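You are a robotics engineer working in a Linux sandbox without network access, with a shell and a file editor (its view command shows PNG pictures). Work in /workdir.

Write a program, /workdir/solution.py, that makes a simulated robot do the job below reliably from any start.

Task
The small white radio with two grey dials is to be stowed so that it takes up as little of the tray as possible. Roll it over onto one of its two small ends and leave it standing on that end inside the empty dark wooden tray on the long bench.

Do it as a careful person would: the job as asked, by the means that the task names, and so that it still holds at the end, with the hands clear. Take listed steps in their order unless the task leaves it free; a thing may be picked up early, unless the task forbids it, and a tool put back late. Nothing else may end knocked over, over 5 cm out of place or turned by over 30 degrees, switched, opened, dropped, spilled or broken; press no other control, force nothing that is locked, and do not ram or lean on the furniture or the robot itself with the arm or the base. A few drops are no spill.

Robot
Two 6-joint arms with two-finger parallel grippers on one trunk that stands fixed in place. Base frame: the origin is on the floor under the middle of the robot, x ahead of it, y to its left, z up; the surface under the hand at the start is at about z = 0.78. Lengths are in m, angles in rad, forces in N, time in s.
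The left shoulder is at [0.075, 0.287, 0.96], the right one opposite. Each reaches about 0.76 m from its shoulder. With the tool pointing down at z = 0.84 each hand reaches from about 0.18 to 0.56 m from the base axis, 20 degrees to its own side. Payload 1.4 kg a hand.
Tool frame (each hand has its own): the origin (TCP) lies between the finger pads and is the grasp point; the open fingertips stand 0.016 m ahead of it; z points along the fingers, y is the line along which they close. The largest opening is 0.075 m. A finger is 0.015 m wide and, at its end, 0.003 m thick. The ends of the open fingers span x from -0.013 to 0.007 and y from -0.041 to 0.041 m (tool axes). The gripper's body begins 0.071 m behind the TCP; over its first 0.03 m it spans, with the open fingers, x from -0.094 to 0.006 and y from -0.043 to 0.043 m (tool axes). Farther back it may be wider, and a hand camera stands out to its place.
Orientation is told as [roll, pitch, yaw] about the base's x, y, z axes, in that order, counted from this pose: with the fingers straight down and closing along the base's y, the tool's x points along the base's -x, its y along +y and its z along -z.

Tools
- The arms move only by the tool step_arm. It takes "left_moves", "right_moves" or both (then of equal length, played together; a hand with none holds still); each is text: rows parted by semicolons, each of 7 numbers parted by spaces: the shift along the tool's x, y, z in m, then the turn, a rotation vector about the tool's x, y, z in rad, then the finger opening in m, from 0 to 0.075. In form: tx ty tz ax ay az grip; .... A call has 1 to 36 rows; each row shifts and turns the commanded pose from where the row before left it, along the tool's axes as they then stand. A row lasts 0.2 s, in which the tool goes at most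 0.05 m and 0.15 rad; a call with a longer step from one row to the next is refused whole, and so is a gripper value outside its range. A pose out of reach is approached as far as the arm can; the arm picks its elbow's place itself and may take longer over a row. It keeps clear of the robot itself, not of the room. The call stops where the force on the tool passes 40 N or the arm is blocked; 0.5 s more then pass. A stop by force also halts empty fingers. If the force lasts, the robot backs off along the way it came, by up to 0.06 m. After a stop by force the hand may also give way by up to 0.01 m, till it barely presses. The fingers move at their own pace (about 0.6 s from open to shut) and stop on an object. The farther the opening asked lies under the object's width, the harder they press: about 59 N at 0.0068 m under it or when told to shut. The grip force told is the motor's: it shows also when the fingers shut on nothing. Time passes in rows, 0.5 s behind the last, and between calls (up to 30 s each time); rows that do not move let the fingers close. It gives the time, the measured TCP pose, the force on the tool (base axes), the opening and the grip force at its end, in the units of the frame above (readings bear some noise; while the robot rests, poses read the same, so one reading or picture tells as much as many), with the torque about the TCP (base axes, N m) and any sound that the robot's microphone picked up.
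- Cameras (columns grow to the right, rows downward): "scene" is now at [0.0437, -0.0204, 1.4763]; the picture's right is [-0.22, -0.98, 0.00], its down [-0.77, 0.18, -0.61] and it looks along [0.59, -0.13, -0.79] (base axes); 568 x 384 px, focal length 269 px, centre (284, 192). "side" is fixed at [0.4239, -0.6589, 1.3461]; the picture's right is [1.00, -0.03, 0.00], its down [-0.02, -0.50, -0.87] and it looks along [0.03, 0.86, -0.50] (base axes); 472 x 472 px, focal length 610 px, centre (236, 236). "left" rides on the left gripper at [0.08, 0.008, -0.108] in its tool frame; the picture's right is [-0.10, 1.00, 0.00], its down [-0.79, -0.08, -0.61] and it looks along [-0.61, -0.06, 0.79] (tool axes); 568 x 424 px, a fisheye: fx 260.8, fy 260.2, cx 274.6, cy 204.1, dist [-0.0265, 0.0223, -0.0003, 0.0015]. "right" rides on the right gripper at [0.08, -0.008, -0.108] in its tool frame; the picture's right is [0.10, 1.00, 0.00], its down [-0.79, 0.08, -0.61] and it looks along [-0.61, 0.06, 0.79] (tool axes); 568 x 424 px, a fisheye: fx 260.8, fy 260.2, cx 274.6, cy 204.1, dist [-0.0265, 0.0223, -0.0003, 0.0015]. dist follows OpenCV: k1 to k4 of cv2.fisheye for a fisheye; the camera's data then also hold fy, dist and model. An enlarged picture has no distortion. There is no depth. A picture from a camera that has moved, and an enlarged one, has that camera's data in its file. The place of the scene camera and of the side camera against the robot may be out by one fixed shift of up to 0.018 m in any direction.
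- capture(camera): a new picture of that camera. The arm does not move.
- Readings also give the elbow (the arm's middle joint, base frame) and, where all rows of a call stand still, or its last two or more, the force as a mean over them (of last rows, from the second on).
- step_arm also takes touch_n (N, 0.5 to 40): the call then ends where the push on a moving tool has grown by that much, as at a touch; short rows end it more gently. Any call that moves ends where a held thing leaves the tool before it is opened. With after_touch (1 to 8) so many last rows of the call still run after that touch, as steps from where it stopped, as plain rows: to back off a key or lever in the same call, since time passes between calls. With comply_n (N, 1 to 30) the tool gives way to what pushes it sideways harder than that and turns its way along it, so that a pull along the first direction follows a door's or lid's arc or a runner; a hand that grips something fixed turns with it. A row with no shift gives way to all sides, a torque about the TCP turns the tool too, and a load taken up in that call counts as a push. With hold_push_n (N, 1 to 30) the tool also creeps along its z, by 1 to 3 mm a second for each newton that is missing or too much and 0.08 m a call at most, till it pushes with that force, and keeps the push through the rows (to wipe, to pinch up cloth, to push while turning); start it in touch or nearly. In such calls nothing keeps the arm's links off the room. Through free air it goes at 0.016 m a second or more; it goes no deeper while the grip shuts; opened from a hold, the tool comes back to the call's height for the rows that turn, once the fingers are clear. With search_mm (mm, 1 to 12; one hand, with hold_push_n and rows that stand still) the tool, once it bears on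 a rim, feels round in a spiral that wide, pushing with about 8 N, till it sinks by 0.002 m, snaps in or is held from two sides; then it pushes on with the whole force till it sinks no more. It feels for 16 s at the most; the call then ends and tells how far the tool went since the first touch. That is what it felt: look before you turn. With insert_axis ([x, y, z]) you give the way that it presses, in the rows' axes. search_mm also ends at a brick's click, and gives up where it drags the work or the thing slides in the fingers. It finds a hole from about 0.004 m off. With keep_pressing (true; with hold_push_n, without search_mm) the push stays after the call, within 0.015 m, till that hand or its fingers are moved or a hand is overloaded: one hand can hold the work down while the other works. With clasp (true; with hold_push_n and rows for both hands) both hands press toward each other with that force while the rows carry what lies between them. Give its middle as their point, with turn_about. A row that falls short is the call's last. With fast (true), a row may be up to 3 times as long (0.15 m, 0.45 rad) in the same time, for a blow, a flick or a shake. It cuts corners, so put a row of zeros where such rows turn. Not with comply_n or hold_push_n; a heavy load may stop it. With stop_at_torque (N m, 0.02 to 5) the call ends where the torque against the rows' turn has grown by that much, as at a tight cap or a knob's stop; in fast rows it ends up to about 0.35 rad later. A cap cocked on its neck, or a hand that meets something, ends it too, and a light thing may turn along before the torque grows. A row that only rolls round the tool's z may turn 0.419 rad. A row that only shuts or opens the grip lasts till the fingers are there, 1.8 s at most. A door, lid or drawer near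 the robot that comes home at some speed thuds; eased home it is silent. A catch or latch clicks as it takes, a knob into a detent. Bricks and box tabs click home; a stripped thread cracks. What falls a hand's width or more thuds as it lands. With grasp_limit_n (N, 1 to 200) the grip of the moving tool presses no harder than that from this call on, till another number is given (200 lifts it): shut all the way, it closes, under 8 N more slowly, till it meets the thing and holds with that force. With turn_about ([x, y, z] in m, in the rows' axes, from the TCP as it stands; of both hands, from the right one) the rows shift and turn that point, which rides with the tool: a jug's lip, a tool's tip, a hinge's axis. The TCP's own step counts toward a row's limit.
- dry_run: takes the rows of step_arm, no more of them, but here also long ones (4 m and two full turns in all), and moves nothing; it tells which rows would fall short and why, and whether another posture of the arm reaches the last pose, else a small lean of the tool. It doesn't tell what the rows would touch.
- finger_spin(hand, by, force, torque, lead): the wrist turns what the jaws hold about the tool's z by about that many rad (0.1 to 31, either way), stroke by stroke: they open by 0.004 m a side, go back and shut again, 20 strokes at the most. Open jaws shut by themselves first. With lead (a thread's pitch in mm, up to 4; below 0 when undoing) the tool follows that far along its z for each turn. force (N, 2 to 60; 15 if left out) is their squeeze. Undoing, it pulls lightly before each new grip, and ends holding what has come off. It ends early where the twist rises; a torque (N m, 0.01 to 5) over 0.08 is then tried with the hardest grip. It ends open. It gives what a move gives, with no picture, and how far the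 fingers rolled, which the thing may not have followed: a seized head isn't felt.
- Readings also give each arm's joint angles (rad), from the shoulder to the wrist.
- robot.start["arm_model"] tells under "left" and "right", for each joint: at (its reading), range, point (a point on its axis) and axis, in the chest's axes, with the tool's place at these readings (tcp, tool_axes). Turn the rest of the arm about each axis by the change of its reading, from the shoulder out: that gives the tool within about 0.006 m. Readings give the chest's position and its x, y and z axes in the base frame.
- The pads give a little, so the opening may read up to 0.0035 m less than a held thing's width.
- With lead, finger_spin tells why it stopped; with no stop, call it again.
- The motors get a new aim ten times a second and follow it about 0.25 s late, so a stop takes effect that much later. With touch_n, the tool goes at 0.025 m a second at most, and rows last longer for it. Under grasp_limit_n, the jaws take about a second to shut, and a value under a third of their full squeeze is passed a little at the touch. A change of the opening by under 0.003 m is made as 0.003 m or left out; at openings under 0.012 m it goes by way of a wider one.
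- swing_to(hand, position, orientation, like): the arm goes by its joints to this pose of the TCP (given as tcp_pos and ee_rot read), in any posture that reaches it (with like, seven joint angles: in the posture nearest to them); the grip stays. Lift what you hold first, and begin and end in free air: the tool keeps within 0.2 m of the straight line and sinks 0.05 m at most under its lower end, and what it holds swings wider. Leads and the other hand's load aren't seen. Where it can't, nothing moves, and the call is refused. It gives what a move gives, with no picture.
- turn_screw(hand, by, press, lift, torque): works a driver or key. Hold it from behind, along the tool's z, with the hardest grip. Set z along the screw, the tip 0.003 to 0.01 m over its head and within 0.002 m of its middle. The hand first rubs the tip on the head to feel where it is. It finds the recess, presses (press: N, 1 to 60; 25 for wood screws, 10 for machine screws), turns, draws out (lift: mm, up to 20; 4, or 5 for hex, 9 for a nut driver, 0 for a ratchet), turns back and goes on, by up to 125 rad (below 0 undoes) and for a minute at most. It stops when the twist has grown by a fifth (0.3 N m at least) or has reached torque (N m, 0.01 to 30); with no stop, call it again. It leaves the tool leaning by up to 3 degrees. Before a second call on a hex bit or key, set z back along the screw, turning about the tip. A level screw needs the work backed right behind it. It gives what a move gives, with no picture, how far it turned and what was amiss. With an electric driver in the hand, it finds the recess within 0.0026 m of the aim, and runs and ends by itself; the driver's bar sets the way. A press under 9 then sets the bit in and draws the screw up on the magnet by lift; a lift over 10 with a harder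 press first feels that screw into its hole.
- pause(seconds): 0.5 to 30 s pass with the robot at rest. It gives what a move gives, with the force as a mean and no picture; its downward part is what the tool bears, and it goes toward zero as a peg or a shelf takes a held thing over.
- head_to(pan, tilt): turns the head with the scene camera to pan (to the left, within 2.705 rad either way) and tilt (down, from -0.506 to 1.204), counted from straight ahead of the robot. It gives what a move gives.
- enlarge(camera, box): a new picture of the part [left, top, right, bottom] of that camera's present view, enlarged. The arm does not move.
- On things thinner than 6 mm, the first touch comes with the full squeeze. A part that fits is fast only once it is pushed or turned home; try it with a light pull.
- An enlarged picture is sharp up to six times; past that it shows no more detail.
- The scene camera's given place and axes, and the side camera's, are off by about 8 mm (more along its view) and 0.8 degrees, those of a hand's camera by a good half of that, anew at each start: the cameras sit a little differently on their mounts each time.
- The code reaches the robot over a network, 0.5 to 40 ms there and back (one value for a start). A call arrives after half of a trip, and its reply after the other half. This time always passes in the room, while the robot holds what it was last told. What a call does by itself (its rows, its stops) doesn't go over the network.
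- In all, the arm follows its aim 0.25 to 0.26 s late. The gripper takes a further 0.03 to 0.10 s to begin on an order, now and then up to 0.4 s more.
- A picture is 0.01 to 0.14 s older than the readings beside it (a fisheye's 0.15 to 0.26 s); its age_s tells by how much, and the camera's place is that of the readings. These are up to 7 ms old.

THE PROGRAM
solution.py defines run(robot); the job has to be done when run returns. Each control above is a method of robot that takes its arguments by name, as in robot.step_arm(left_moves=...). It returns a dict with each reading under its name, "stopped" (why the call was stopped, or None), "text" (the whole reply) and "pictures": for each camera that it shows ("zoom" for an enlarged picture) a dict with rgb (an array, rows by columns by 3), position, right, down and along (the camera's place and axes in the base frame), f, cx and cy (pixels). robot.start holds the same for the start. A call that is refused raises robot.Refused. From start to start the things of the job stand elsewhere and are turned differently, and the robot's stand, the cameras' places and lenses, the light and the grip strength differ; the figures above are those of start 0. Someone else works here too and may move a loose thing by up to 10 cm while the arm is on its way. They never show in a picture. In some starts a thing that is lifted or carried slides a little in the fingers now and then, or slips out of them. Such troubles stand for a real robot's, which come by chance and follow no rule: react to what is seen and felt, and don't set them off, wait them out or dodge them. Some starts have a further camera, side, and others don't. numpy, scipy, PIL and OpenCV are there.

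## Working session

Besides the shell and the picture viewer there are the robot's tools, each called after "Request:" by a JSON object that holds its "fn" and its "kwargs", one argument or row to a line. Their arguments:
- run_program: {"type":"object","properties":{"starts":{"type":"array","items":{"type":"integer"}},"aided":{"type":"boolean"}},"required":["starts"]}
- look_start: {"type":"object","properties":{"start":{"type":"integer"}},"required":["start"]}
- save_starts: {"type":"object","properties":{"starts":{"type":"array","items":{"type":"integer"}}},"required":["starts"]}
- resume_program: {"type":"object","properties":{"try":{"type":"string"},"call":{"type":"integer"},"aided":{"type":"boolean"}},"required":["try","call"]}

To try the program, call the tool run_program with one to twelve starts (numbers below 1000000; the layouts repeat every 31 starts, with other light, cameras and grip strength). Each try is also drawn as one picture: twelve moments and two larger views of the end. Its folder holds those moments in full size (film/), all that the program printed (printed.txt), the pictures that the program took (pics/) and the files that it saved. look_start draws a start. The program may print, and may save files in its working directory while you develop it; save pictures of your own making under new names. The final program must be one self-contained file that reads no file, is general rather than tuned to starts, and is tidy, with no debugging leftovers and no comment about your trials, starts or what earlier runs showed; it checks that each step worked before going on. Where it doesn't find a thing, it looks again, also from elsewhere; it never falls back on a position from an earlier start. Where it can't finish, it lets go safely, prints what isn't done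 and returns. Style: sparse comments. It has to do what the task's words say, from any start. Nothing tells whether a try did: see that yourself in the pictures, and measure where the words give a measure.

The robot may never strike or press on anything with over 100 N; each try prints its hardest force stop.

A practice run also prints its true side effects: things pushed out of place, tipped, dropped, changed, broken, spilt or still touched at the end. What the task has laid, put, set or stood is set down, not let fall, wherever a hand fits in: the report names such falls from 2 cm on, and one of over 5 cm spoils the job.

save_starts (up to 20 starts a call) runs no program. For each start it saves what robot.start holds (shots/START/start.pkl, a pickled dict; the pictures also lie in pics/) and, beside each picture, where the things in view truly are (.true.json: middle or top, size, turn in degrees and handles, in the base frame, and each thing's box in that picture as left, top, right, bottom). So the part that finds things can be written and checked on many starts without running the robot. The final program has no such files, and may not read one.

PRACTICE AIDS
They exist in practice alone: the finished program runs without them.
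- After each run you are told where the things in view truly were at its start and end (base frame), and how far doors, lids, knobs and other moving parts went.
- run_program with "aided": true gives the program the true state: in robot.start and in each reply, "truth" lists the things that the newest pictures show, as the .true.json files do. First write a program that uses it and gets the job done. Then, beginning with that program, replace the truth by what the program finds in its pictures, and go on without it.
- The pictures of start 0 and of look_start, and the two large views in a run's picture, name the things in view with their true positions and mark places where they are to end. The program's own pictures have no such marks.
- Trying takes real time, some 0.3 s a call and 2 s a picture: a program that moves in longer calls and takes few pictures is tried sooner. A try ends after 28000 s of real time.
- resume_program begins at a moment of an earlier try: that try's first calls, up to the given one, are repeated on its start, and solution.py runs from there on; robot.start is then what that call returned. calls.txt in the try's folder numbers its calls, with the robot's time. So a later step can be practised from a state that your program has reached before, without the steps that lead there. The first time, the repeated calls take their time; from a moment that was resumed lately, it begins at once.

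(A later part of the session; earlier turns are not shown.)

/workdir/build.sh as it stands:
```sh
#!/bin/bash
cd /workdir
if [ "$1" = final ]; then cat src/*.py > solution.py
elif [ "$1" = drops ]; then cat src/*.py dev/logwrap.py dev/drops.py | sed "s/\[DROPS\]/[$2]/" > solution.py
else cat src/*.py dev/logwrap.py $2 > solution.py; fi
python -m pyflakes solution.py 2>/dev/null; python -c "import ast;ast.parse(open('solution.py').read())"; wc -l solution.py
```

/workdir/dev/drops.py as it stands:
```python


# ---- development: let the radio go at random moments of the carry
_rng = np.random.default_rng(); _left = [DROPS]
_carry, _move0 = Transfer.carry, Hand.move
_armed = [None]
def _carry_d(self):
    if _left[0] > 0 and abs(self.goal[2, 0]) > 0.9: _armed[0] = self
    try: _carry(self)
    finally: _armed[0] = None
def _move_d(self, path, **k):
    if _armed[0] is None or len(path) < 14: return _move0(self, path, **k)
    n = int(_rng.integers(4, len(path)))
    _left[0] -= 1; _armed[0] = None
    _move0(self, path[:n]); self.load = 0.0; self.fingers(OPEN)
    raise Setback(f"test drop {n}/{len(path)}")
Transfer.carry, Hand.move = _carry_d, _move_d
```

Request:
{"fn": "run_program", "kwargs": {
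  "starts": [21,22,23,24,25,26,27,28,29,30]
}}

```text
start 21: the program ran to its end; ended at 127 s after 78 calls; force stops 0; side effects: none; picture: runs/017_start21/film.png
truly, at the start (base frame, m): battery radio middle [0.558, -0.148, 0.815], turned 17.0 degrees; wooden desk tray middle [0.381, 0.074, 0.807], turned -94.0 degrees; battery radio volume dial middle [0.527, -0.16, 0.858], turned to 0.0 degrees (shut 0.0, open 240.0); battery radio tuning dial middle [0.59, -0.141, 0.858], turned to 0.0 degrees (shut 0.0, open 270.0); visitor badge middle [0.51, -0.33, 0.78], turned -87.0 degrees; taxi receipt middle [0.52, 0.33, 0.781], its own corners [[0.48, 0.362, 0.78], [0.475, 0.306, 0.78], [0.56, 0.298, 0.78], [0.565, 0.355, 0.78]], 100% lying open
truly, at the end (base frame, m): battery radio middle [0.404, 0.069, 0.859], turned -31.0 degrees; wooden desk tray middle [0.381, 0.074, 0.807], turned -94.0 degrees; postal scale tare key middle [0.502, -0.545, 0.81], slid to -0.0 (shut 0.0, open 0.002); visitor badge middle [0.51, -0.33, 0.78], turned -87.0 degrees; taxi receipt middle [0.52, 0.33, 0.781], its own corners [[0.48, 0.362, 0.78], [0.475, 0.306, 0.78], [0.56, 0.298, 0.78], [0.565, 0.355, 0.78]], 100% lying open; battery radio volume dial middle [0.365, 0.087, 0.892], turned to 0.0 degrees (shut 0.0, open 240.0); postal scale middle [0.58, -0.49, 0.799], turned -90.0 degrees; battery radio tuning dial middle [0.365, 0.087, 0.826], turned to 0.0 degrees (shut 0.0, open 270.0); top bench drawer near the plant middle [0.438, 0.28, 0.64], slid to 0.0 (shut 0.0, open 0.39)
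truly, parts that move: battery radio volume dial turns from 0 (shut) to 240 (open) degrees: 0 at the start, 0 to 0 on the way, 0 at the end; battery radio tuning dial turns from 0 (shut) to 270 (open) degrees: 0 at the start, 0 to 0 on the way, 0 at the end; top bench drawer near the plant slides from 0 (shut) to 390 (open) mm: 0 at the start, 0 to 0 on the way, 0 at the end; postal scale tare key slides from 0 (shut) to 2 (open) mm: -0 at the start, -0 to -0 on the way, -0 at the end; label printer print key slides from 0 (shut) to 2 (open) mm: -0 at the start, -0 to -0 on the way, -0 at the end; label printer lid turns from 0 (shut) to 95 (open) degrees: -0 at the start, -0 to -0 on the way, -0 at the end; two-hole punch lever turns from 0 (shut) to 50 (open) degrees: -0 at the start, -0 to -0 on the way, -0 at the end; sharpener crank turns from 0 (shut) to 360 (open) degrees: 0 at the start, 0 to 0 on the way, 0 at the end
Setback: the radio is no longer where it was.
Setback: the right arm stopped: stopped in row 7 (right hand): the held thing left the tool; the commanded pose is now the measured one.
Done: the radio stands on its end inside the tray.

start 22: the program ran to its end; ended at 92 s after 51 calls; force stops 0; side effects: none; picture: runs/017_start22/film.png
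truly, at the start (base frame, m): battery radio middle [0.506, -0.188, 0.815], turned 176.0 degrees; wooden desk tray middle [0.352, 0.194, 0.807], turned -90.0 degrees; battery radio tuning dial middle [0.473, -0.183, 0.858], turned to 0.0 degrees (shut 0.0, open 270.0); battery radio volume dial middle [0.539, -0.187, 0.858], turned to 0.0 degrees (shut 0.0, open 240.0); visitor badge middle [0.46, -0.28, 0.78], turned -87.0 degrees; postal scale tare key middle [0.452, -0.495, 0.81], slid to -0.0 (shut 0.0, open 0.002); postal scale middle [0.53, -0.44, 0.799], turned -90.0 degrees; taxi receipt middle [0.47, 0.38, 0.781], its own corners [[0.43, 0.412, 0.78], [0.425, 0.355, 0.78], [0.51, 0.348, 0.78], [0.515, 0.405, 0.78]], 100% lying open
truly, at the end (base frame, m): battery radio middle [0.352, 0.165, 0.859], turned -69.0 degrees; wooden desk tray middle [0.352, 0.194, 0.807], turned -90.0 degrees; postal scale tare key middle [0.452, -0.495, 0.81], slid to -0.0 (shut 0.0, open 0.002); taxi receipt middle [0.47, 0.38, 0.781], its own corners [[0.43, 0.412, 0.78], [0.425, 0.355, 0.78], [0.51, 0.348, 0.78], [0.515, 0.405, 0.78]], 100% lying open; visitor badge middle [0.46, -0.28, 0.78], turned -87.0 degrees; postal scale middle [0.53, -0.44, 0.799], turned -90.0 degrees; battery radio tuning dial middle [0.373, 0.127, 0.892], turned to 0.0 degrees (shut 0.0, open 270.0); battery radio volume dial middle [0.373, 0.127, 0.826], turned to 0.0 degrees (shut 0.0, open 240.0)
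truly, parts that move: battery radio tuning dial turns from 0 (shut) to 270 (open) degrees: 0 at the start, 0 to 0 on the way, 0 at the end; battery radio volume dial turns from 0 (shut) to 240 (open) degrees: 0 at the start, 0 to 0 on the way, 0 at the end; postal scale tare key slides from 0 (shut) to 2 (open) mm: -0 at the start, -0 to -0 on the way, -0 at the end; sharpener crank turns from 0 (shut) to 360 (open) degrees: 0 at the start, 0 to 0 on the way, 0 at the end; label printer print key slides from 0 (shut) to 2 (open) mm: -0 at the start, -0 to -0 on the way, -0 at the end; label printer lid turns from 0 (shut) to 95 (open) degrees: -0 at the start, -0 to -0 on the way, -0 at the end; heavy stapler lever turns from 0 (shut) to 50 (open) degrees: -0 at the start, -0 to -0 on the way, -0 at the end
Setback: the radio is no longer where it was.
Done: the radio stands on its end inside the tray.

start 23: the program ran to its end; ended at 328 s after 205 calls; force stops 0; side effects: radio was dropped, not set down; picture: runs/017_start23/film.png
truly, at the start (base frame, m): battery radio middle [0.587, -0.161, 0.815], turned -33.0 degrees; wooden desk tray middle [0.334, 0.038, 0.807], turned 173.0 degrees; battery radio volume dial middle [0.558, -0.145, 0.858], turned to -0.0 degrees (shut 0.0, open 240.0); taxi receipt middle [0.52, 0.33, 0.781], its own corners [[0.48, 0.362, 0.78], [0.475, 0.306, 0.78], [0.56, 0.298, 0.78], [0.565, 0.355, 0.78]], 100% lying open; visitor badge middle [0.51, -0.33, 0.78], turned -87.0 degrees; battery radio tuning dial middle [0.613, -0.181, 0.858], turned to -0.0 degrees (shut 0.0, open 270.0); top bench drawer near the plant middle [0.438, 0.28, 0.64], slid to 0.0 (shut 0.0, open 0.39); postal scale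 tare key middle [0.502, -0.545, 0.81], slid to -0.0 (shut 0.0, open 0.002); postal scale middle [0.58, -0.49, 0.799], turned -90.0 degrees
truly, at the end (base frame, m): battery radio middle [0.353, 0.063, 0.859], turned 118.0 degrees; wooden desk tray middle [0.331, 0.039, 0.807], turned 174.0 degrees; postal scale tare key middle [0.502, -0.545, 0.81], slid to -0.0 (shut 0.0, open 0.002); visitor badge middle [0.51, -0.33, 0.78], turned -87.0 degrees; taxi receipt middle [0.52, 0.33, 0.781], its own corners [[0.48, 0.362, 0.78], [0.475, 0.306, 0.78], [0.56, 0.298, 0.78], [0.565, 0.355, 0.78]], 100% lying open; battery radio tuning dial middle [0.321, 0.093, 0.892], turned to 2.6 degrees (shut 0.0, open 270.0); battery radio volume dial middle [0.321, 0.093, 0.826], turned to 3.0 degrees (shut 0.0, open 240.0); postal scale middle [0.58, -0.49, 0.799], turned -90.0 degrees; plant leaf middle [0.2, 0.831, 0.917], turned to -0.1 degrees (shut -40.0, open 40.0); top bench drawer near the plant middle [0.438, 0.28, 0.64], slid to 0.0 (shut 0.0, open 0.39)
truly, parts that move: battery radio volume dial turns from 0 (shut) to 240 (open) degrees: -0 at the start, -0 to 3 on the way, 3 at the end; battery radio tuning dial turns from 0 (shut) to 270 (open) degrees: -0 at the start, -0 to 20 on the way, 2.6 at the end; top bench drawer near the plant slides from 0 (shut) to 390 (open) mm: 0 at the start, 0 to 0 on the way, 0 at the end; postal scale tare key slides from 0 (shut) to 2 (open) mm: -0 at the start, -0 to -0 on the way, -0 at the end; plant leaf turns from -40 (shut) to 40 (open) degrees: -0.1 at the start, -0.1 to -0.1 on the way, -0.1 at the end; label printer print key slides from 0 (shut) to 2 (open) mm: -0 at the start, -0 to -0 on the way, -0 at the end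; two-hole punch lever turns from 0 (shut) to 50 (open) degrees: -0 at the start, -0 to -0 on the way, -0 at the end; label printer lid turns from 0 (shut) to 95 (open) degrees: -0 at the start, -0 to -0 on the way, -0 at the end
Setback: the tray is not to be seen under the hand.
Setback: the right arm stopped: stopped in row 15 (right hand): the held thing left the tool; the commanded pose is now the measured one.
Setback: the tray is not to be seen under the hand.
Setback: the right arm stopped: stopped in row 30 (right hand): the held thing left the tool; the commanded pose is now the measured one.
Setback: the left arm stopped: stopped in row 1 (left hand): the held thing left the tool; the commanded pose is now the measured one.
Done: the radio stands on its end inside the tray.

start 24: the program ran to its end; ended at 76 s after 45 calls; force stops 0; side effects: none; picture: runs/017_start24/film.png
truly, at the start (base frame, m): battery radio middle [0.541, -0.04, 0.815], turned -174.0 degrees; wooden desk tray middle [0.45, 0.15, 0.807], turned 90.0 degrees; battery radio tuning dial middle [0.508, -0.04, 0.858], turned to 0.0 degrees (shut 0.0, open 270.0); battery radio volume dial middle [0.574, -0.034, 0.858], turned to 0.0 degrees (shut 0.0, open 240.0); visitor badge middle [0.51, -0.28, 0.78], turned -87.0 degrees
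truly, at the end (base frame, m): battery radio middle [0.453, 0.153, 0.859], turned -136.0 degrees; wooden desk tray middle [0.45, 0.15, 0.807], turned 90.0 degrees; postal scale tare key middle [0.502, -0.495, 0.81], slid to -0.0 (shut 0.0, open 0.002); taxi receipt middle [0.52, 0.38, 0.781], its own corners [[0.48, 0.412, 0.78], [0.475, 0.355, 0.78], [0.56, 0.348, 0.78], [0.565, 0.405, 0.78]], 100% lying open; battery radio tuning dial middle [0.421, 0.123, 0.892], turned to 0.0 degrees (shut 0.0, open 270.0); visitor badge middle [0.51, -0.28, 0.78], turned -87.0 degrees; postal scale middle [0.58, -0.44, 0.799], turned -90.0 degrees; battery radio volume dial middle [0.421, 0.123, 0.826], turned to 0.0 degrees (shut 0.0, open 240.0); top bench drawer near the plant middle [0.438, 0.33, 0.64], slid to 0.0 (shut 0.0, open 0.39)
truly, parts that move: battery radio tuning dial turns from 0 (shut) to 270 (open) degrees: 0 at the start, 0 to 0 on the way, 0 at the end; battery radio volume dial turns from 0 (shut) to 240 (open) degrees: 0 at the start, 0 to 0 on the way, 0 at the end; top bench drawer near the plant slides from 0 (shut) to 390 (open) mm: 0 at the start, 0 to 0 on the way, 0 at the end; postal scale tare key slides from 0 (shut) to 2 (open) mm: -0 at the start, -0 to -0 on the way, -0 at the end; two-hole punch lever turns from 0 (shut) to 50 (open) degrees: -0 at the start, -0 to -0 on the way, -0 at the end; heavy stapler lever turns from 0 (shut) to 50 (open) degrees: -0 at the start, -0 to -0 on the way, -0 at the end; middle bench drawer near the plant slides from 0 (shut) to 390 (open) mm: 0 at the start, 0 to 0 on the way, 0 at the end
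Done: the radio stands on its end inside the tray.

start 25: the program ran to its end; ended at 71 s after 42 calls; force stops 0; side effects: none; picture: runs/017_start25/film.png
truly, at the start (base frame, m): battery radio middle [0.506, -0.145, 0.815], turned 32.0 degrees; wooden desk tray middle [0.372, 0.106, 0.807], turned -162.0 degrees; battery radio volume dial middle [0.48, -0.165, 0.858], turned to 0.0 degrees (shut 0.0, open 240.0); battery radio tuning dial middle [0.536, -0.13, 0.858], turned to 0.0 degrees (shut 0.0, open 270.0); visitor badge middle [0.51, -0.28, 0.78], turned -87.0 degrees
truly, at the end (base frame, m): battery radio middle [0.366, 0.126, 0.859], turned 116.0 degrees; wooden desk tray middle [0.372, 0.106, 0.807], turned -162.0 degrees; postal scale tare key middle [0.502, -0.495, 0.81], slid to -0.0 (shut 0.0, open 0.002); taxi receipt middle [0.52, 0.38, 0.781], its own corners [[0.48, 0.412, 0.78], [0.475, 0.356, 0.78], [0.56, 0.348, 0.78], [0.565, 0.405, 0.78]], 100% lying open; visitor badge middle [0.51, -0.28, 0.78], turned -87.0 degrees; postal scale middle [0.58, -0.44, 0.799], turned -90.0 degrees; battery radio volume dial middle [0.384, 0.087, 0.892], turned to 0.0 degrees (shut 0.0, open 240.0); battery radio tuning dial middle [0.384, 0.087, 0.826], turned to 0.0 degrees (shut 0.0, open 270.0); top bench drawer near the plant middle [0.438, 0.33, 0.64], slid to 0.0 (shut 0.0, open 0.39)
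truly, parts that move: battery radio volume dial turns from 0 (shut) to 240 (open) degrees: 0 at the start, 0 to 0 on the way, 0 at the end; battery radio tuning dial turns from 0 (shut) to 270 (open) degrees: 0 at the start, 0 to 0 on the way, 0 at the end; top bench drawer near the plant slides from 0 (shut) to 390 (open) mm: 0 at the start, 0 to 0 on the way, 0 at the end; postal scale tare key slides from 0 (shut) to 2 (open) mm: -0 at the start, -0 to -0 on the way, -0 at the end; label printer print key slides from 0 (shut) to 2 (open) mm: -0 at the start, -0 to -0 on the way, -0 at the end
Done: the radio stands on its end inside the tray.

start 26: the program ran to its end; ended at 68 s after 43 calls; force stops 0; side effects: none; picture: runs/017_start26/film.png
truly, at the start (base frame, m): battery radio middle [0.54, -0.169, 0.815], turned -156.0 degrees; wooden desk tray middle [0.414, 0.156, 0.807], turned 134.0 degrees; postal scale tare key middle [0.552, -0.495, 0.81], slid to -0.0 (shut 0.0, open 0.002); battery radio tuning dial middle [0.509, -0.179, 0.858], turned to -0.0 degrees (shut 0.0, open 270.0); battery radio volume dial middle [0.569, -0.153, 0.858], turned to -0.0 degrees (shut 0.0, open 240.0); visitor badge middle [0.56, -0.28, 0.78], turned -87.0 degrees; postal scale middle [0.63, -0.44, 0.799], turned -90.0 degrees
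truly, at the end (base frame, m): battery radio middle [0.386, 0.155, 0.859], turned -101.0 degrees; wooden desk tray middle [0.414, 0.156, 0.807], turned 134.0 degrees; postal scale tare key middle [0.552, -0.495, 0.81], slid to -0.0 (shut 0.0, open 0.002); battery radio tuning dial middle [0.407, 0.116, 0.892], turned to 0.0 degrees (shut 0.0, open 270.0); taxi receipt middle [0.57, 0.38, 0.781], its own corners [[0.53, 0.412, 0.78], [0.525, 0.356, 0.78], [0.61, 0.348, 0.78], [0.615, 0.405, 0.78]], 100% lying open; battery radio volume dial middle [0.407, 0.116, 0.826], turned to 0.0 degrees (shut 0.0, open 240.0); visitor badge middle [0.56, -0.28, 0.78], turned -87.0 degrees; postal scale middle [0.63, -0.44, 0.799], turned -90.0 degrees; top bench drawer near the plant middle [0.488, 0.33, 0.64], slid to 0.0 (shut 0.0, open 0.39)
truly, parts that move: postal scale tare key slides from 0 (shut) to 2 (open) mm: -0 at the start, -0 to -0 on the way, -0 at the end; battery radio tuning dial turns from 0 (shut) to 270 (open) degrees: -0 at the start, -0 to -0 on the way, 0 at the end; battery radio volume dial turns from 0 (shut) to 240 (open) degrees: -0 at the start, -0 to -0 on the way, 0 at the end; top bench drawer near the plant slides from 0 (shut) to 390 (open) mm: 0 at the start, 0 to 0 on the way, 0 at the end; label printer print key slides from 0 (shut) to 2 (open) mm: -0 at the start, -0 to -0 on the way, -0 at the end; middle bench drawer near the plant slides from 0 (shut) to 390 (open) mm: 0 at the start, 0 to 0 on the way, 0 at the end
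Done: the radio stands on its end inside the tray.

start 27: the program ran to its end; ended at 69 s after 42 calls; force stops 0; side effects: none; picture: runs/017_start27/film.png
truly, at the start (base frame, m): battery radio middle [0.524, -0.108, 0.815], turned 7.0 degrees; wooden desk tray middle [0.346, 0.126, 0.807], turned -161.0 degrees; battery radio volume dial middle [0.492, -0.115, 0.858], turned to 0.0 degrees (shut 0.0, open 240.0); battery radio tuning dial middle [0.557, -0.107, 0.858], turned to 0.0 degrees (shut 0.0, open 270.0); visitor badge middle [0.51, -0.23, 0.78], turned -87.0 degrees; postal scale tare key middle [0.502, -0.445, 0.81], slid to -0.0 (shut 0.0, open 0.002); postal scale middle [0.58, -0.39, 0.799], turned -90.0 degrees
truly, at the end (base frame, m): battery radio middle [0.35, 0.152, 0.859], turned 109.0 degrees; wooden desk tray middle [0.346, 0.126, 0.807], turned -161.0 degrees; postal scale tare key middle [0.502, -0.445, 0.81], slid to -0.0 (shut 0.0, open 0.002); taxi receipt middle [0.52, 0.43, 0.781], its own corners [[0.48, 0.462, 0.78], [0.475, 0.406, 0.78], [0.56, 0.398, 0.78], [0.565, 0.455, 0.78]], 100% lying open; battery radio volume dial middle [0.367, 0.112, 0.892], turned to 0.0 degrees (shut 0.0, open 240.0); battery radio tuning dial middle [0.367, 0.112, 0.826], turned to 0.0 degrees (shut 0.0, open 270.0); postal scale middle [0.58, -0.39, 0.799], turned -90.0 degrees; visitor badge middle [0.51, -0.23, 0.78], turned -87.0 degrees; top bench drawer near the plant middle [0.438, 0.38, 0.64], slid to 0.0 (shut 0.0, open 0.39)
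truly, parts that move: battery radio volume dial turns from 0 (shut) to 240 (open) degrees: 0 at the start, 0 to 0 on the way, 0 at the end; battery radio tuning dial turns from 0 (shut) to 270 (open) degrees: 0 at the start, 0 to 0 on the way, 0 at the end; postal scale tare key slides from 0 (shut) to 2 (open) mm: -0 at the start, -0 to -0 on the way, -0 at the end; top bench drawer near the plant slides from 0 (shut) to 390 (open) mm: 0 at the start, 0 to 0 on the way, 0 at the end; label printer print key slides from 0 (shut) to 2 (open) mm: -0 at the start, -0 to -0 on the way, -0 at the end
Done: the radio stands on its end inside the tray.

start 28: the program ran to its end; ended at 65 s after 43 calls; force stops 0; side effects: none; picture: runs/017_start28/film.png
truly, at the start (base frame, m): battery radio middle [0.565, -0.212, 0.815], turned -145.0 degrees; wooden desk tray middle [0.395, 0.062, 0.807], turned -13.0 degrees; battery radio tuning dial middle [0.536, -0.228, 0.858], turned to 0.0 degrees (shut 0.0, open 270.0); taxi receipt middle [0.52, 0.33, 0.781], its own corners [[0.48, 0.362, 0.78], [0.475, 0.306, 0.78], [0.56, 0.298, 0.78], [0.565, 0.355, 0.78]], 100% lying open; visitor badge middle [0.51, -0.33, 0.78], turned -87.0 degrees; battery radio volume dial middle [0.59, -0.191, 0.858], turned to 0.0 degrees (shut 0.0, open 240.0); top bench drawer near the plant middle [0.438, 0.28, 0.64], slid to 0.0 (shut 0.0, open 0.39); postal scale tare key middle [0.502, -0.545, 0.81], slid to -0.0 (shut 0.0, open 0.002); postal scale middle [0.58, -0.49, 0.799], turned -90.0 degrees
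truly, at the end (base frame, m): battery radio middle [0.419, 0.061, 0.859], turned 159.0 degrees; wooden desk tray middle [0.395, 0.062, 0.807], turned -13.0 degrees; postal scale tare key middle [0.502, -0.545, 0.81], slid to -0.0 (shut 0.0, open 0.002); visitor badge middle [0.51, -0.33, 0.78], turned -87.0 degrees; taxi receipt middle [0.52, 0.33, 0.781], its own corners [[0.48, 0.362, 0.78], [0.475, 0.306, 0.78], [0.56, 0.298, 0.78], [0.565, 0.355, 0.78]], 100% lying open; postal scale middle [0.58, -0.49, 0.799], turned -90.0 degrees; battery radio tuning dial middle [0.377, 0.074, 0.892], turned to 0.0 degrees (shut 0.0, open 270.0); battery radio volume dial middle [0.377, 0.074, 0.826], turned to 0.0 degrees (shut 0.0, open 240.0); top bench drawer near the plant middle [0.438, 0.28, 0.64], slid to 0.0 (shut 0.0, open 0.39)
truly, parts that move: battery radio tuning dial turns from 0 (shut) to 270 (open) degrees: 0 at the start, 0 to 0 on the way, 0 at the end; battery radio volume dial turns from 0 (shut) to 240 (open) degrees: 0 at the start, 0 to 0 on the way, 0 at the end; top bench drawer near the plant slides from 0 (shut) to 390 (open) mm: 0 at the start, 0 to 0 on the way, 0 at the end; postal scale tare key slides from 0 (shut) to 2 (open) mm: -0 at the start, -0 to -0 on the way, -0 at the end; label printer print key slides from 0 (shut) to 2 (open) mm: -0 at the start, -0 to -0 on the way, -0 at the end; label printer lid turns from 0 (shut) to 95 (open) degrees: -0 at the start, -0 to -0 on the way, -0 at the end; plant leaf turns from -40 (shut) to 40 (open) degrees: -0.1 at the start, -0.1 to -0.1 on the way, -0.1 at the end
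Done: the radio stands on its end inside the tray.

start 29: the program ran to its end; ended at 69 s after 44 calls; force stops 0; side effects: none; picture: runs/017_start29/film.png
truly, at the start (base frame, m): battery radio middle [0.503, -0.226, 0.815], turned -20.0 degrees; wooden desk tray middle [0.407, 0.109, 0.807], turned 81.0 degrees; taxi receipt middle [0.52, 0.33, 0.781], its own corners [[0.48, 0.362, 0.78], [0.475, 0.306, 0.78], [0.56, 0.298, 0.78], [0.565, 0.355, 0.78]], 100% lying open; postal scale tare key middle [0.502, -0.545, 0.81], slid to -0.0 (shut 0.0, open 0.002); battery radio volume dial middle [0.471, -0.217, 0.858], turned to 0.0 degrees (shut 0.0, open 240.0); top bench drawer near the plant middle [0.438, 0.28, 0.64], slid to 0.0 (shut 0.0, open 0.39); visitor badge middle [0.51, -0.33, 0.78], turned -87.0 degrees; postal scale middle [0.58, -0.49, 0.799], turned -90.0 degrees; battery radio tuning dial middle [0.533, -0.24, 0.858], turned to 0.0 degrees (shut 0.0, open 270.0)
truly, at the end (base frame, m): battery radio middle [0.416, 0.113, 0.859], turned -22.0 degrees; wooden desk tray middle [0.407, 0.109, 0.807], turned 81.0 degrees; postal scale tare key middle [0.502, -0.545, 0.81], slid to -0.0 (shut 0.0, open 0.002); visitor badge middle [0.51, -0.33, 0.78], turned -87.0 degrees; battery radio volume dial middle [0.374, 0.124, 0.892], turned to 0.0 degrees (shut 0.0, open 240.0); taxi receipt middle [0.52, 0.33, 0.781], its own corners [[0.48, 0.362, 0.78], [0.475, 0.306, 0.78], [0.56, 0.298, 0.78], [0.565, 0.355, 0.78]], 100% lying open; battery radio tuning dial middle [0.374, 0.124, 0.826], turned to 0.0 degrees (shut 0.0, open 270.0); postal scale middle [0.58, -0.49, 0.799], turned -90.0 degrees; top bench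 drawer near the plant middle [0.438, 0.28, 0.64], slid to 0.0 (shut 0.0, open 0.39)
truly, parts that move: postal scale tare key slides from 0 (shut) to 2 (open) mm: -0 at the start, -0 to -0 on the way, -0 at the end; battery radio volume dial turns from 0 (shut) to 240 (open) degrees: 0 at the start, 0 to 0 on the way, 0 at the end; top bench drawer near the plant slides from 0 (shut) to 390 (open) mm: 0 at the start, 0 to 0 on the way, 0 at the end; battery radio tuning dial turns from 0 (shut) to 270 (open) degrees: 0 at the start, 0 to 0 on the way, 0 at the end; label printer print key slides from 0 (shut) to 2 (open) mm: -0 at the start, -0 to -0 on the way, -0 at the end; heavy stapler lever turns from 0 (shut) to 50 (open) degrees: -0 at the start, -0 to -0 on the way, -0 at the end; middle bench drawer near the plant slides from 0 (shut) to 390 (open) mm: 0 at the start, 0 to 0 on the way, 0 at the end
Done: the radio stands on its end inside the tray.

start 30: the program ran to its end; ended at 95 s after 55 calls; force stops 0; side effects: none; picture: runs/017_start30/film.png
truly, at the start (base frame, m): battery radio middle [0.542, 0.005, 0.815], turned -94.0 degrees; wooden desk tray middle [0.327, 0.135, 0.807], turned 180.0 degrees; battery radio volume dial middle [0.541, 0.038, 0.858], turned to -0.0 degrees (shut 0.0, open 240.0); battery radio tuning dial middle [0.537, -0.027, 0.858], turned to -0.0 degrees (shut 0.0, open 270.0); visitor badge middle [0.51, -0.28, 0.78], turned -87.0 degrees; taxi receipt middle [0.52, 0.38, 0.781], its own corners [[0.48, 0.412, 0.78], [0.475, 0.356, 0.78], [0.56, 0.348, 0.78], [0.565, 0.405, 0.78]], 100% lying open; top bench drawer near the plant middle [0.438, 0.33, 0.64], slid to 0.0 (shut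 0.0, open 0.39)
truly, at the end (base frame, m): battery radio middle [0.332, 0.13, 0.859], turned -60.0 degrees; wooden desk tray middle [0.327, 0.135, 0.807], turned 180.0 degrees; postal scale tare key middle [0.502, -0.495, 0.81], slid to -0.0 (shut 0.0, open 0.002); taxi receipt middle [0.52, 0.38, 0.781], its own corners [[0.48, 0.412, 0.78], [0.475, 0.356, 0.78], [0.56, 0.348, 0.78], [0.565, 0.405, 0.78]], 100% lying open; battery radio tuning dial middle [0.356, 0.093, 0.892], turned to 0.0 degrees (shut 0.0, open 270.0); visitor badge middle [0.51, -0.28, 0.78], turned -87.0 degrees; postal scale middle [0.58, -0.44, 0.799], turned -90.0 degrees; battery radio volume dial middle [0.356, 0.093, 0.826], turned to 0.0 degrees (shut 0.0, open 240.0); top bench drawer near the plant middle [0.438, 0.33, 0.64], slid to 0.0 (shut 0.0, open 0.39)
truly, parts that move: battery radio volume dial turns from 0 (shut) to 240 (open) degrees: -0 at the start, -0 to -0 on the way, 0 at the end; battery radio tuning dial turns from 0 (shut) to 270 (open) degrees: -0 at the start, -0 to -0 on the way, 0 at the end; top bench drawer near the plant slides from 0 (shut) to 390 (open) mm: 0 at the start, 0 to 0 on the way, 0 at the end; postal scale tare key slides from 0 (shut) to 2 (open) mm: -0 at the start, -0 to -0 on the way, -0 at the end; heavy stapler lever turns from 0 (shut) to 50 (open) degrees: -0 at the start, -0 to -0 on the way, -0 at the end; two-hole punch lever turns from 0 (shut) to 50 (open) degrees: -0 at the start, -0 to -0 on the way, -0 at the end
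Setback: the radio is no longer where it was.
Done: the radio stands on its end inside the tray.
```

```bash
cd /workdir; cp solution.py solution_017.py; cut -c1-150 runs/017_start23/calls.txt | awk '{print}' | cut -c1-90 | head -220 | awk '{printf "%s | ", $0; if (NR%2==0) print ""}' | head -120; cat runs/017_start23/printed.txt
```

```text
1 2.5 s step_arm | 2 5.4 s step_arm | 
3 6.6 s head_to | 4 6.6 s capture | 
5 7.4 s enlarge | 6 14.2 s step_arm | 
7 16.2 s pause | 8 16.2 s capture | 
9 17.9 s step_arm | 10 18.6 s step_arm | 
11 18.6 s capture | 12 20.2 s step_arm | 
13 20.9 s step_arm | 14 20.9 s capture | 
15 23.5 s step_arm | 16 24.2 s step_arm | 
17 25.0 s step_arm | 18 25.0 s capture | 
19 26.7 s step_arm | 20 27.9 s step_arm | 
21 30.4 s step_arm | 22 31.1 s step_arm | 
23 31.8 s step_arm | 24 31.9 s capture | 
25 32.6 s step_arm | 26 40.2 s step_arm | 
27 42.2 s pause | 28 42.2 s capture | 
29 42.5 s capture | 30 43.5 s step_arm | 
31 51.1 s step_arm | 32 53.1 s pause | 
33 53.1 s capture | 34 57.9 s step_arm | 
35 59.9 s step_arm | 36 61.0 s step_arm | 
37 61.8 s step_arm | 38 63.1 s step_arm | 
39 66.2 s step_arm | 40 67.1 s step_arm | 
41 72.5 s step_arm | 42 73.5 s head_to | 
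43 73.5 s capture | 44 74.3 s enlarge | 
45 80.5 s step_arm | 46 82.5 s pause | 
47 82.6 s capture | 48 84.1 s step_arm | 
49 84.8 s step_arm | 50 84.8 s capture | 
51 86.2 s step_arm | 52 86.9 s step_arm | 
53 86.9 s capture | 54 89.5 s step_arm | 
55 90.2 s step_arm | 56 91.0 s step_arm | 
57 91.0 s capture | 58 92.7 s step_arm | 
59 94.5 s step_arm | 60 97.0 s step_arm | 
61 97.0 s capture | 62 98.0 s step_arm | 
63 105.5 s step_arm | 64 107.5 s pause | 
65 107.5 s capture | 66 107.8 s capture | 
67 108.8 s step_arm | 68 112.9 s step_arm | 
69 114.6 s step_arm | 70 117.7 s step_arm | 
71 118.6 s step_arm | 72 123.5 s step_arm | 
73 124.3 s swing_to | 74 125.3 s head_to | 
75 125.3 s capture | 76 126.0 s enlarge | 
77 132.2 s step_arm | 78 134.2 s pause | 
79 134.2 s capture | 80 135.8 s step_arm | 
81 136.5 s step_arm | 82 136.5 s capture | 
83 138.6 s step_arm | 84 139.4 s step_arm | 
85 139.4 s capture | 86 141.8 s step_arm | 
87 143.5 s step_arm | 88 145.2 s step_arm | 
89 147.0 s step_arm | 90 148.0 s step_arm | 
91 148.0 s capture | 92 149.7 s step_arm | 
93 150.9 s step_arm | 94 153.4 s step_arm | 
95 154.4 s step_arm | 96 155.1 s step_arm | 
97 155.1 s capture | 98 156.5 s step_arm | 
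99 162.8 s step_arm | 100 164.5 s step_arm | 
101 167.7 s step_arm | 102 168.6 s step_arm | 
103 173.7 s step_arm | 104 174.5 s swing_to | 
105 175.5 s head_to | 106 175.5 s capture | 
107 176.2 s enlarge | 108 182.2 s step_arm | 
109 184.3 s pause | 110 184.3 s capture | 
111 185.6 s step_arm | 112 186.3 s step_arm | 
113 186.3 s capture | 114 188.5 s step_arm | 
115 188.5 s capture | 116 190.9 s step_arm | 
117 192.6 s step_arm | 118 194.3 s step_arm | 
119 195.4 s step_arm | 120 196.2 s step_arm | 
121 196.2 s capture | 122 197.9 s step_arm | 
123 199.0 s step_arm | 124 201.3 s step_arm | 
125 202.3 s step_arm | 126 204.0 s step_arm | 
127 206.9 s step_arm | 128 207.9 s step_arm | 
129 212.8 s step_arm | 130 213.5 s swing_to | 
131 214.6 s head_to | 132 214.6 s capture | 
133 215.3 s enlarge | 134 222.1 s step_arm | 
135 224.1 s pause | 136 224.1 s capture | 
137 225.6 s step_arm | 138 226.3 s step_arm | 
139 226.3 s capture | 140 228.4 s step_arm | 
141 228.4 s capture | 142 230.7 s step_arm | 
143 232.5 s step_arm | 144 234.2 s step_arm | 
145 235.3 s step_arm | 146 236.0 s step_arm | 
147 236.1 s capture | 148 237.8 s step_arm | 
149 239.5 s step_arm | 150 241.8 s step_arm | 
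151 242.5 s step_arm | 152 242.5 s capture | 
153 243.5 s step_arm | 154 248.6 s step_arm | 
155 250.7 s pause | 156 250.7 s capture | 
157 255.2 s step_arm | 158 257.1 s step_arm | 
159 257.9 s step_arm | 160 258.6 s step_arm | 
161 260.3 s step_arm | 162 263.5 s step_arm | 
163 264.4 s step_arm | 164 267.5 s step_arm | 
165 268.6 s head_to | 166 268.6 s capture | 
167 269.3 s enlarge | 168 274.7 s step_arm | 
169 276.7 s pause | 170 276.7 s capture | 
171 278.2 s step_arm | 172 278.2 s capture | 
173 280.3 s step_arm | 174 280.3 s capture | 
175 282.6 s step_arm | 176 284.3 s step_arm | 
177 286.0 s step_arm | 178 287.8 s step_arm | 
179 288.5 s step_arm | 180 288.5 s capture | 
181 290.2 s step_arm | 182 291.3 s step_arm | 
183 293.7 s step_arm | 184 293.7 s capture | 
185 294.5 s step_arm | 186 301.8 s step_arm | 
187 303.8 s pause | 188 303.8 s capture | 
189 303.9 s capture | 190 306.1 s step_arm | 
191 306.8 s step_arm | 192 306.8 s capture | 
193 309.0 s step_arm | 194 310.9 s step_arm | 
195 311.6 s step_arm | 196 312.4 s step_arm | 
197 312.4 s capture | 198 314.0 s step_arm | 
199 317.1 s step_arm | 200 318.1 s step_arm | 
201 325.8 s step_arm | 202 326.8 s step_arm | 
203 327.8 s head_to | 204 327.8 s capture | 
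205 328.5 s enlarge | Setback: the tray is not to be seen under the hand.
Setback: the right arm stopped: stopped in row 15 (right hand): the held thing left the tool; the commanded pose is now the measured one.
Setback: the tray is not to be seen under the hand.
Setback: the right arm stopped: stopped in row 30 (right hand): the held thing left the tool; the commanded pose is now the measured one.
Setback: the left arm stopped: stopped in row 1 (left hand): the held thing left the tool; the commanded pose is now the measured one.
Done: the radio stands on its end inside the tray.
```

View /workdir/runs/017_start23/film.png

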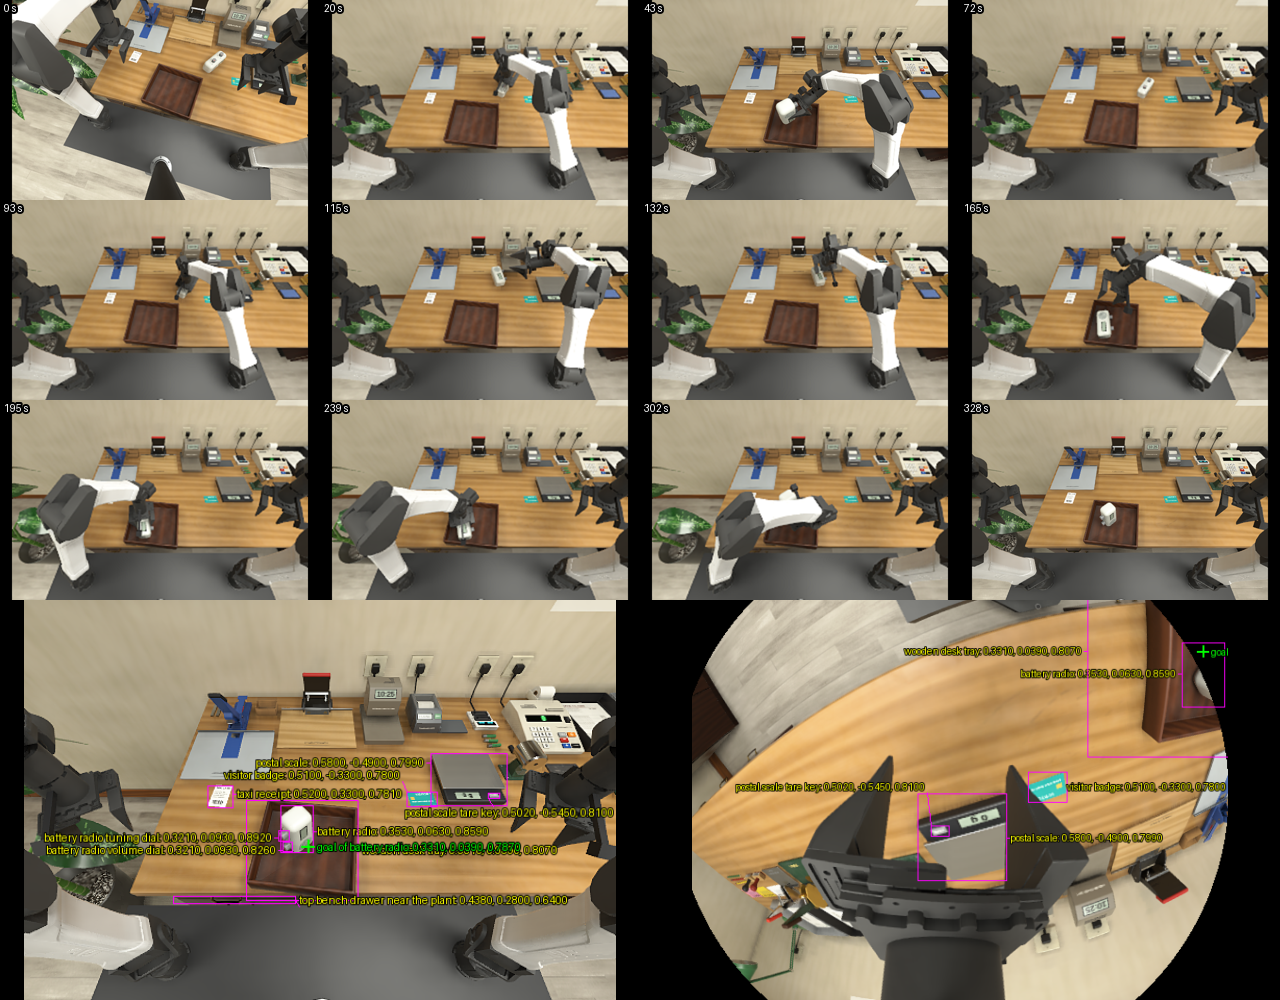

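```bash
cd /workdir; ./build.sh; ls runs/017_start23/pics | grep png | tr '\n' ' ' | cut -c1-600
```

```text
1263 solution.py
000_left.png 000_right.png 000_scene.png 000_side.png 005_scene.png 006_zoom.png 010_right.png 013_right.png 017_right.png 021_right.png 029_right.png 034_right.png 035_scene.png 040_right.png 053_scene.png 054_zoom.png 058_right.png 061_right.png 065_right.png 069_right.png 074_right.png 080_right.png 081_scene.png 092_scene.png 093_zoom.png 097_right.png 100_right.png 104_right.png 111_right.png 118_right.png 129_scene.png 130_zoom.png 133_left.png 137_left.png 139_left.png 146_left.png 158_scene.png 159_zoom.png 162_left.png 166_left.png 168_left.png 174_left.png 180_left.png 184_left.png 1
```

Request:
{"fn": "run_program", "kwargs": {
  "starts": [23],
  "aided": true
}}

```text
start 23: the program ran to its end; ended at 479 s after 297 calls; force stops 0; side effects: none; picture: runs/018_start23/film.png
truly, at the start (base frame, m): battery radio middle [0.587, -0.161, 0.815], turned -33.0 degrees; wooden desk tray middle [0.334, 0.038, 0.807], turned 173.0 degrees; battery radio volume dial middle [0.558, -0.145, 0.858], turned to -0.0 degrees (shut 0.0, open 240.0); taxi receipt middle [0.52, 0.33, 0.781], its own corners [[0.48, 0.362, 0.78], [0.475, 0.306, 0.78], [0.56, 0.298, 0.78], [0.565, 0.355, 0.78]], 100% lying open; visitor badge middle [0.51, -0.33, 0.78], turned -87.0 degrees; battery radio tuning dial middle [0.613, -0.181, 0.858], turned to -0.0 degrees (shut 0.0, open 270.0); top bench drawer near the plant middle [0.438, 0.28, 0.64], slid to 0.0 (shut 0.0, open 0.39); postal scale tare key middle [0.502, -0.545, 0.81], slid to -0.0 (shut 0.0, open 0.002); postal scale middle [0.58, -0.49, 0.799], turned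 -90.0 degrees
truly, at the end (base frame, m): battery radio middle [0.309, 0.067, 0.859], turned 56.0 degrees; wooden desk tray middle [0.355, 0.017, 0.807], turned 174.0 degrees; postal scale tare key middle [0.502, -0.545, 0.81], slid to -0.0 (shut 0.0, open 0.002); visitor badge middle [0.51, -0.33, 0.78], turned -87.0 degrees; taxi receipt middle [0.52, 0.33, 0.781], its own corners [[0.48, 0.362, 0.78], [0.475, 0.306, 0.78], [0.56, 0.298, 0.78], [0.565, 0.355, 0.78]], 100% lying open; postal scale middle [0.58, -0.49, 0.799], turned -90.0 degrees; battery radio volume dial middle [0.337, 0.034, 0.892], turned to 0.0 degrees (shut 0.0, open 240.0); plant leaf middle [0.2, 0.831, 0.917], turned to -0.1 degrees (shut -40.0, open 40.0); top bench drawer near the plant middle [0.438, 0.28, 0.64], slid to 0.0 (shut 0.0, open 0.39); battery radio tuning dial middle [0.337, 0.034, 0.826], turned to 0.0 degrees (shut 0.0, open 270.0)
truly, parts that move: battery radio volume dial turns from 0 (shut) to 240 (open) degrees: -0 at the start, -0 to 0.1 on the way, 0 at the end; battery radio tuning dial turns from 0 (shut) to 270 (open) degrees: -0 at the start, -0 to -0 on the way, 0 at the end; top bench drawer near the plant slides from 0 (shut) to 390 (open) mm: 0 at the start, 0 to 0 on the way, 0 at the end; postal scale tare key slides from 0 (shut) to 2 (open) mm: -0 at the start, -0 to -0 on the way, -0 at the end; plant leaf turns from -40 (shut) to 40 (open) degrees: -0.1 at the start, -0.1 to -0.1 on the way, -0.1 at the end; label printer print key slides from 0 (shut) to 2 (open) mm: -0 at the start, -0 to -0 on the way, -0 at the end; two-hole punch lever turns from 0 (shut) to 50 (open) degrees: -0 at the start, -0 to -0 on the way, -0 at the end; label printer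 lid turns from 0 (shut) to 95 (open) degrees: -0 at the start, -0 to -0 on the way, -0 at the end
Setback: the radio cannot be stood in the tray with this grip.
Setback: the tray is not to be seen under the hand.
Setback: the tray is not to be seen under the hand.
Setback: the right arm stopped: stopped in row 8 (right hand): the held thing left the tool; the commanded pose is now the measured one.
Setback: the tray is not to be seen under the hand.
Setback: the tray is not to be seen under the hand.
Setback: the right arm stopped: stopped in row 10 (right hand): the held thing left the tool; the commanded pose is now the measured one.
Done: the radio stands on its end inside the tray.
```

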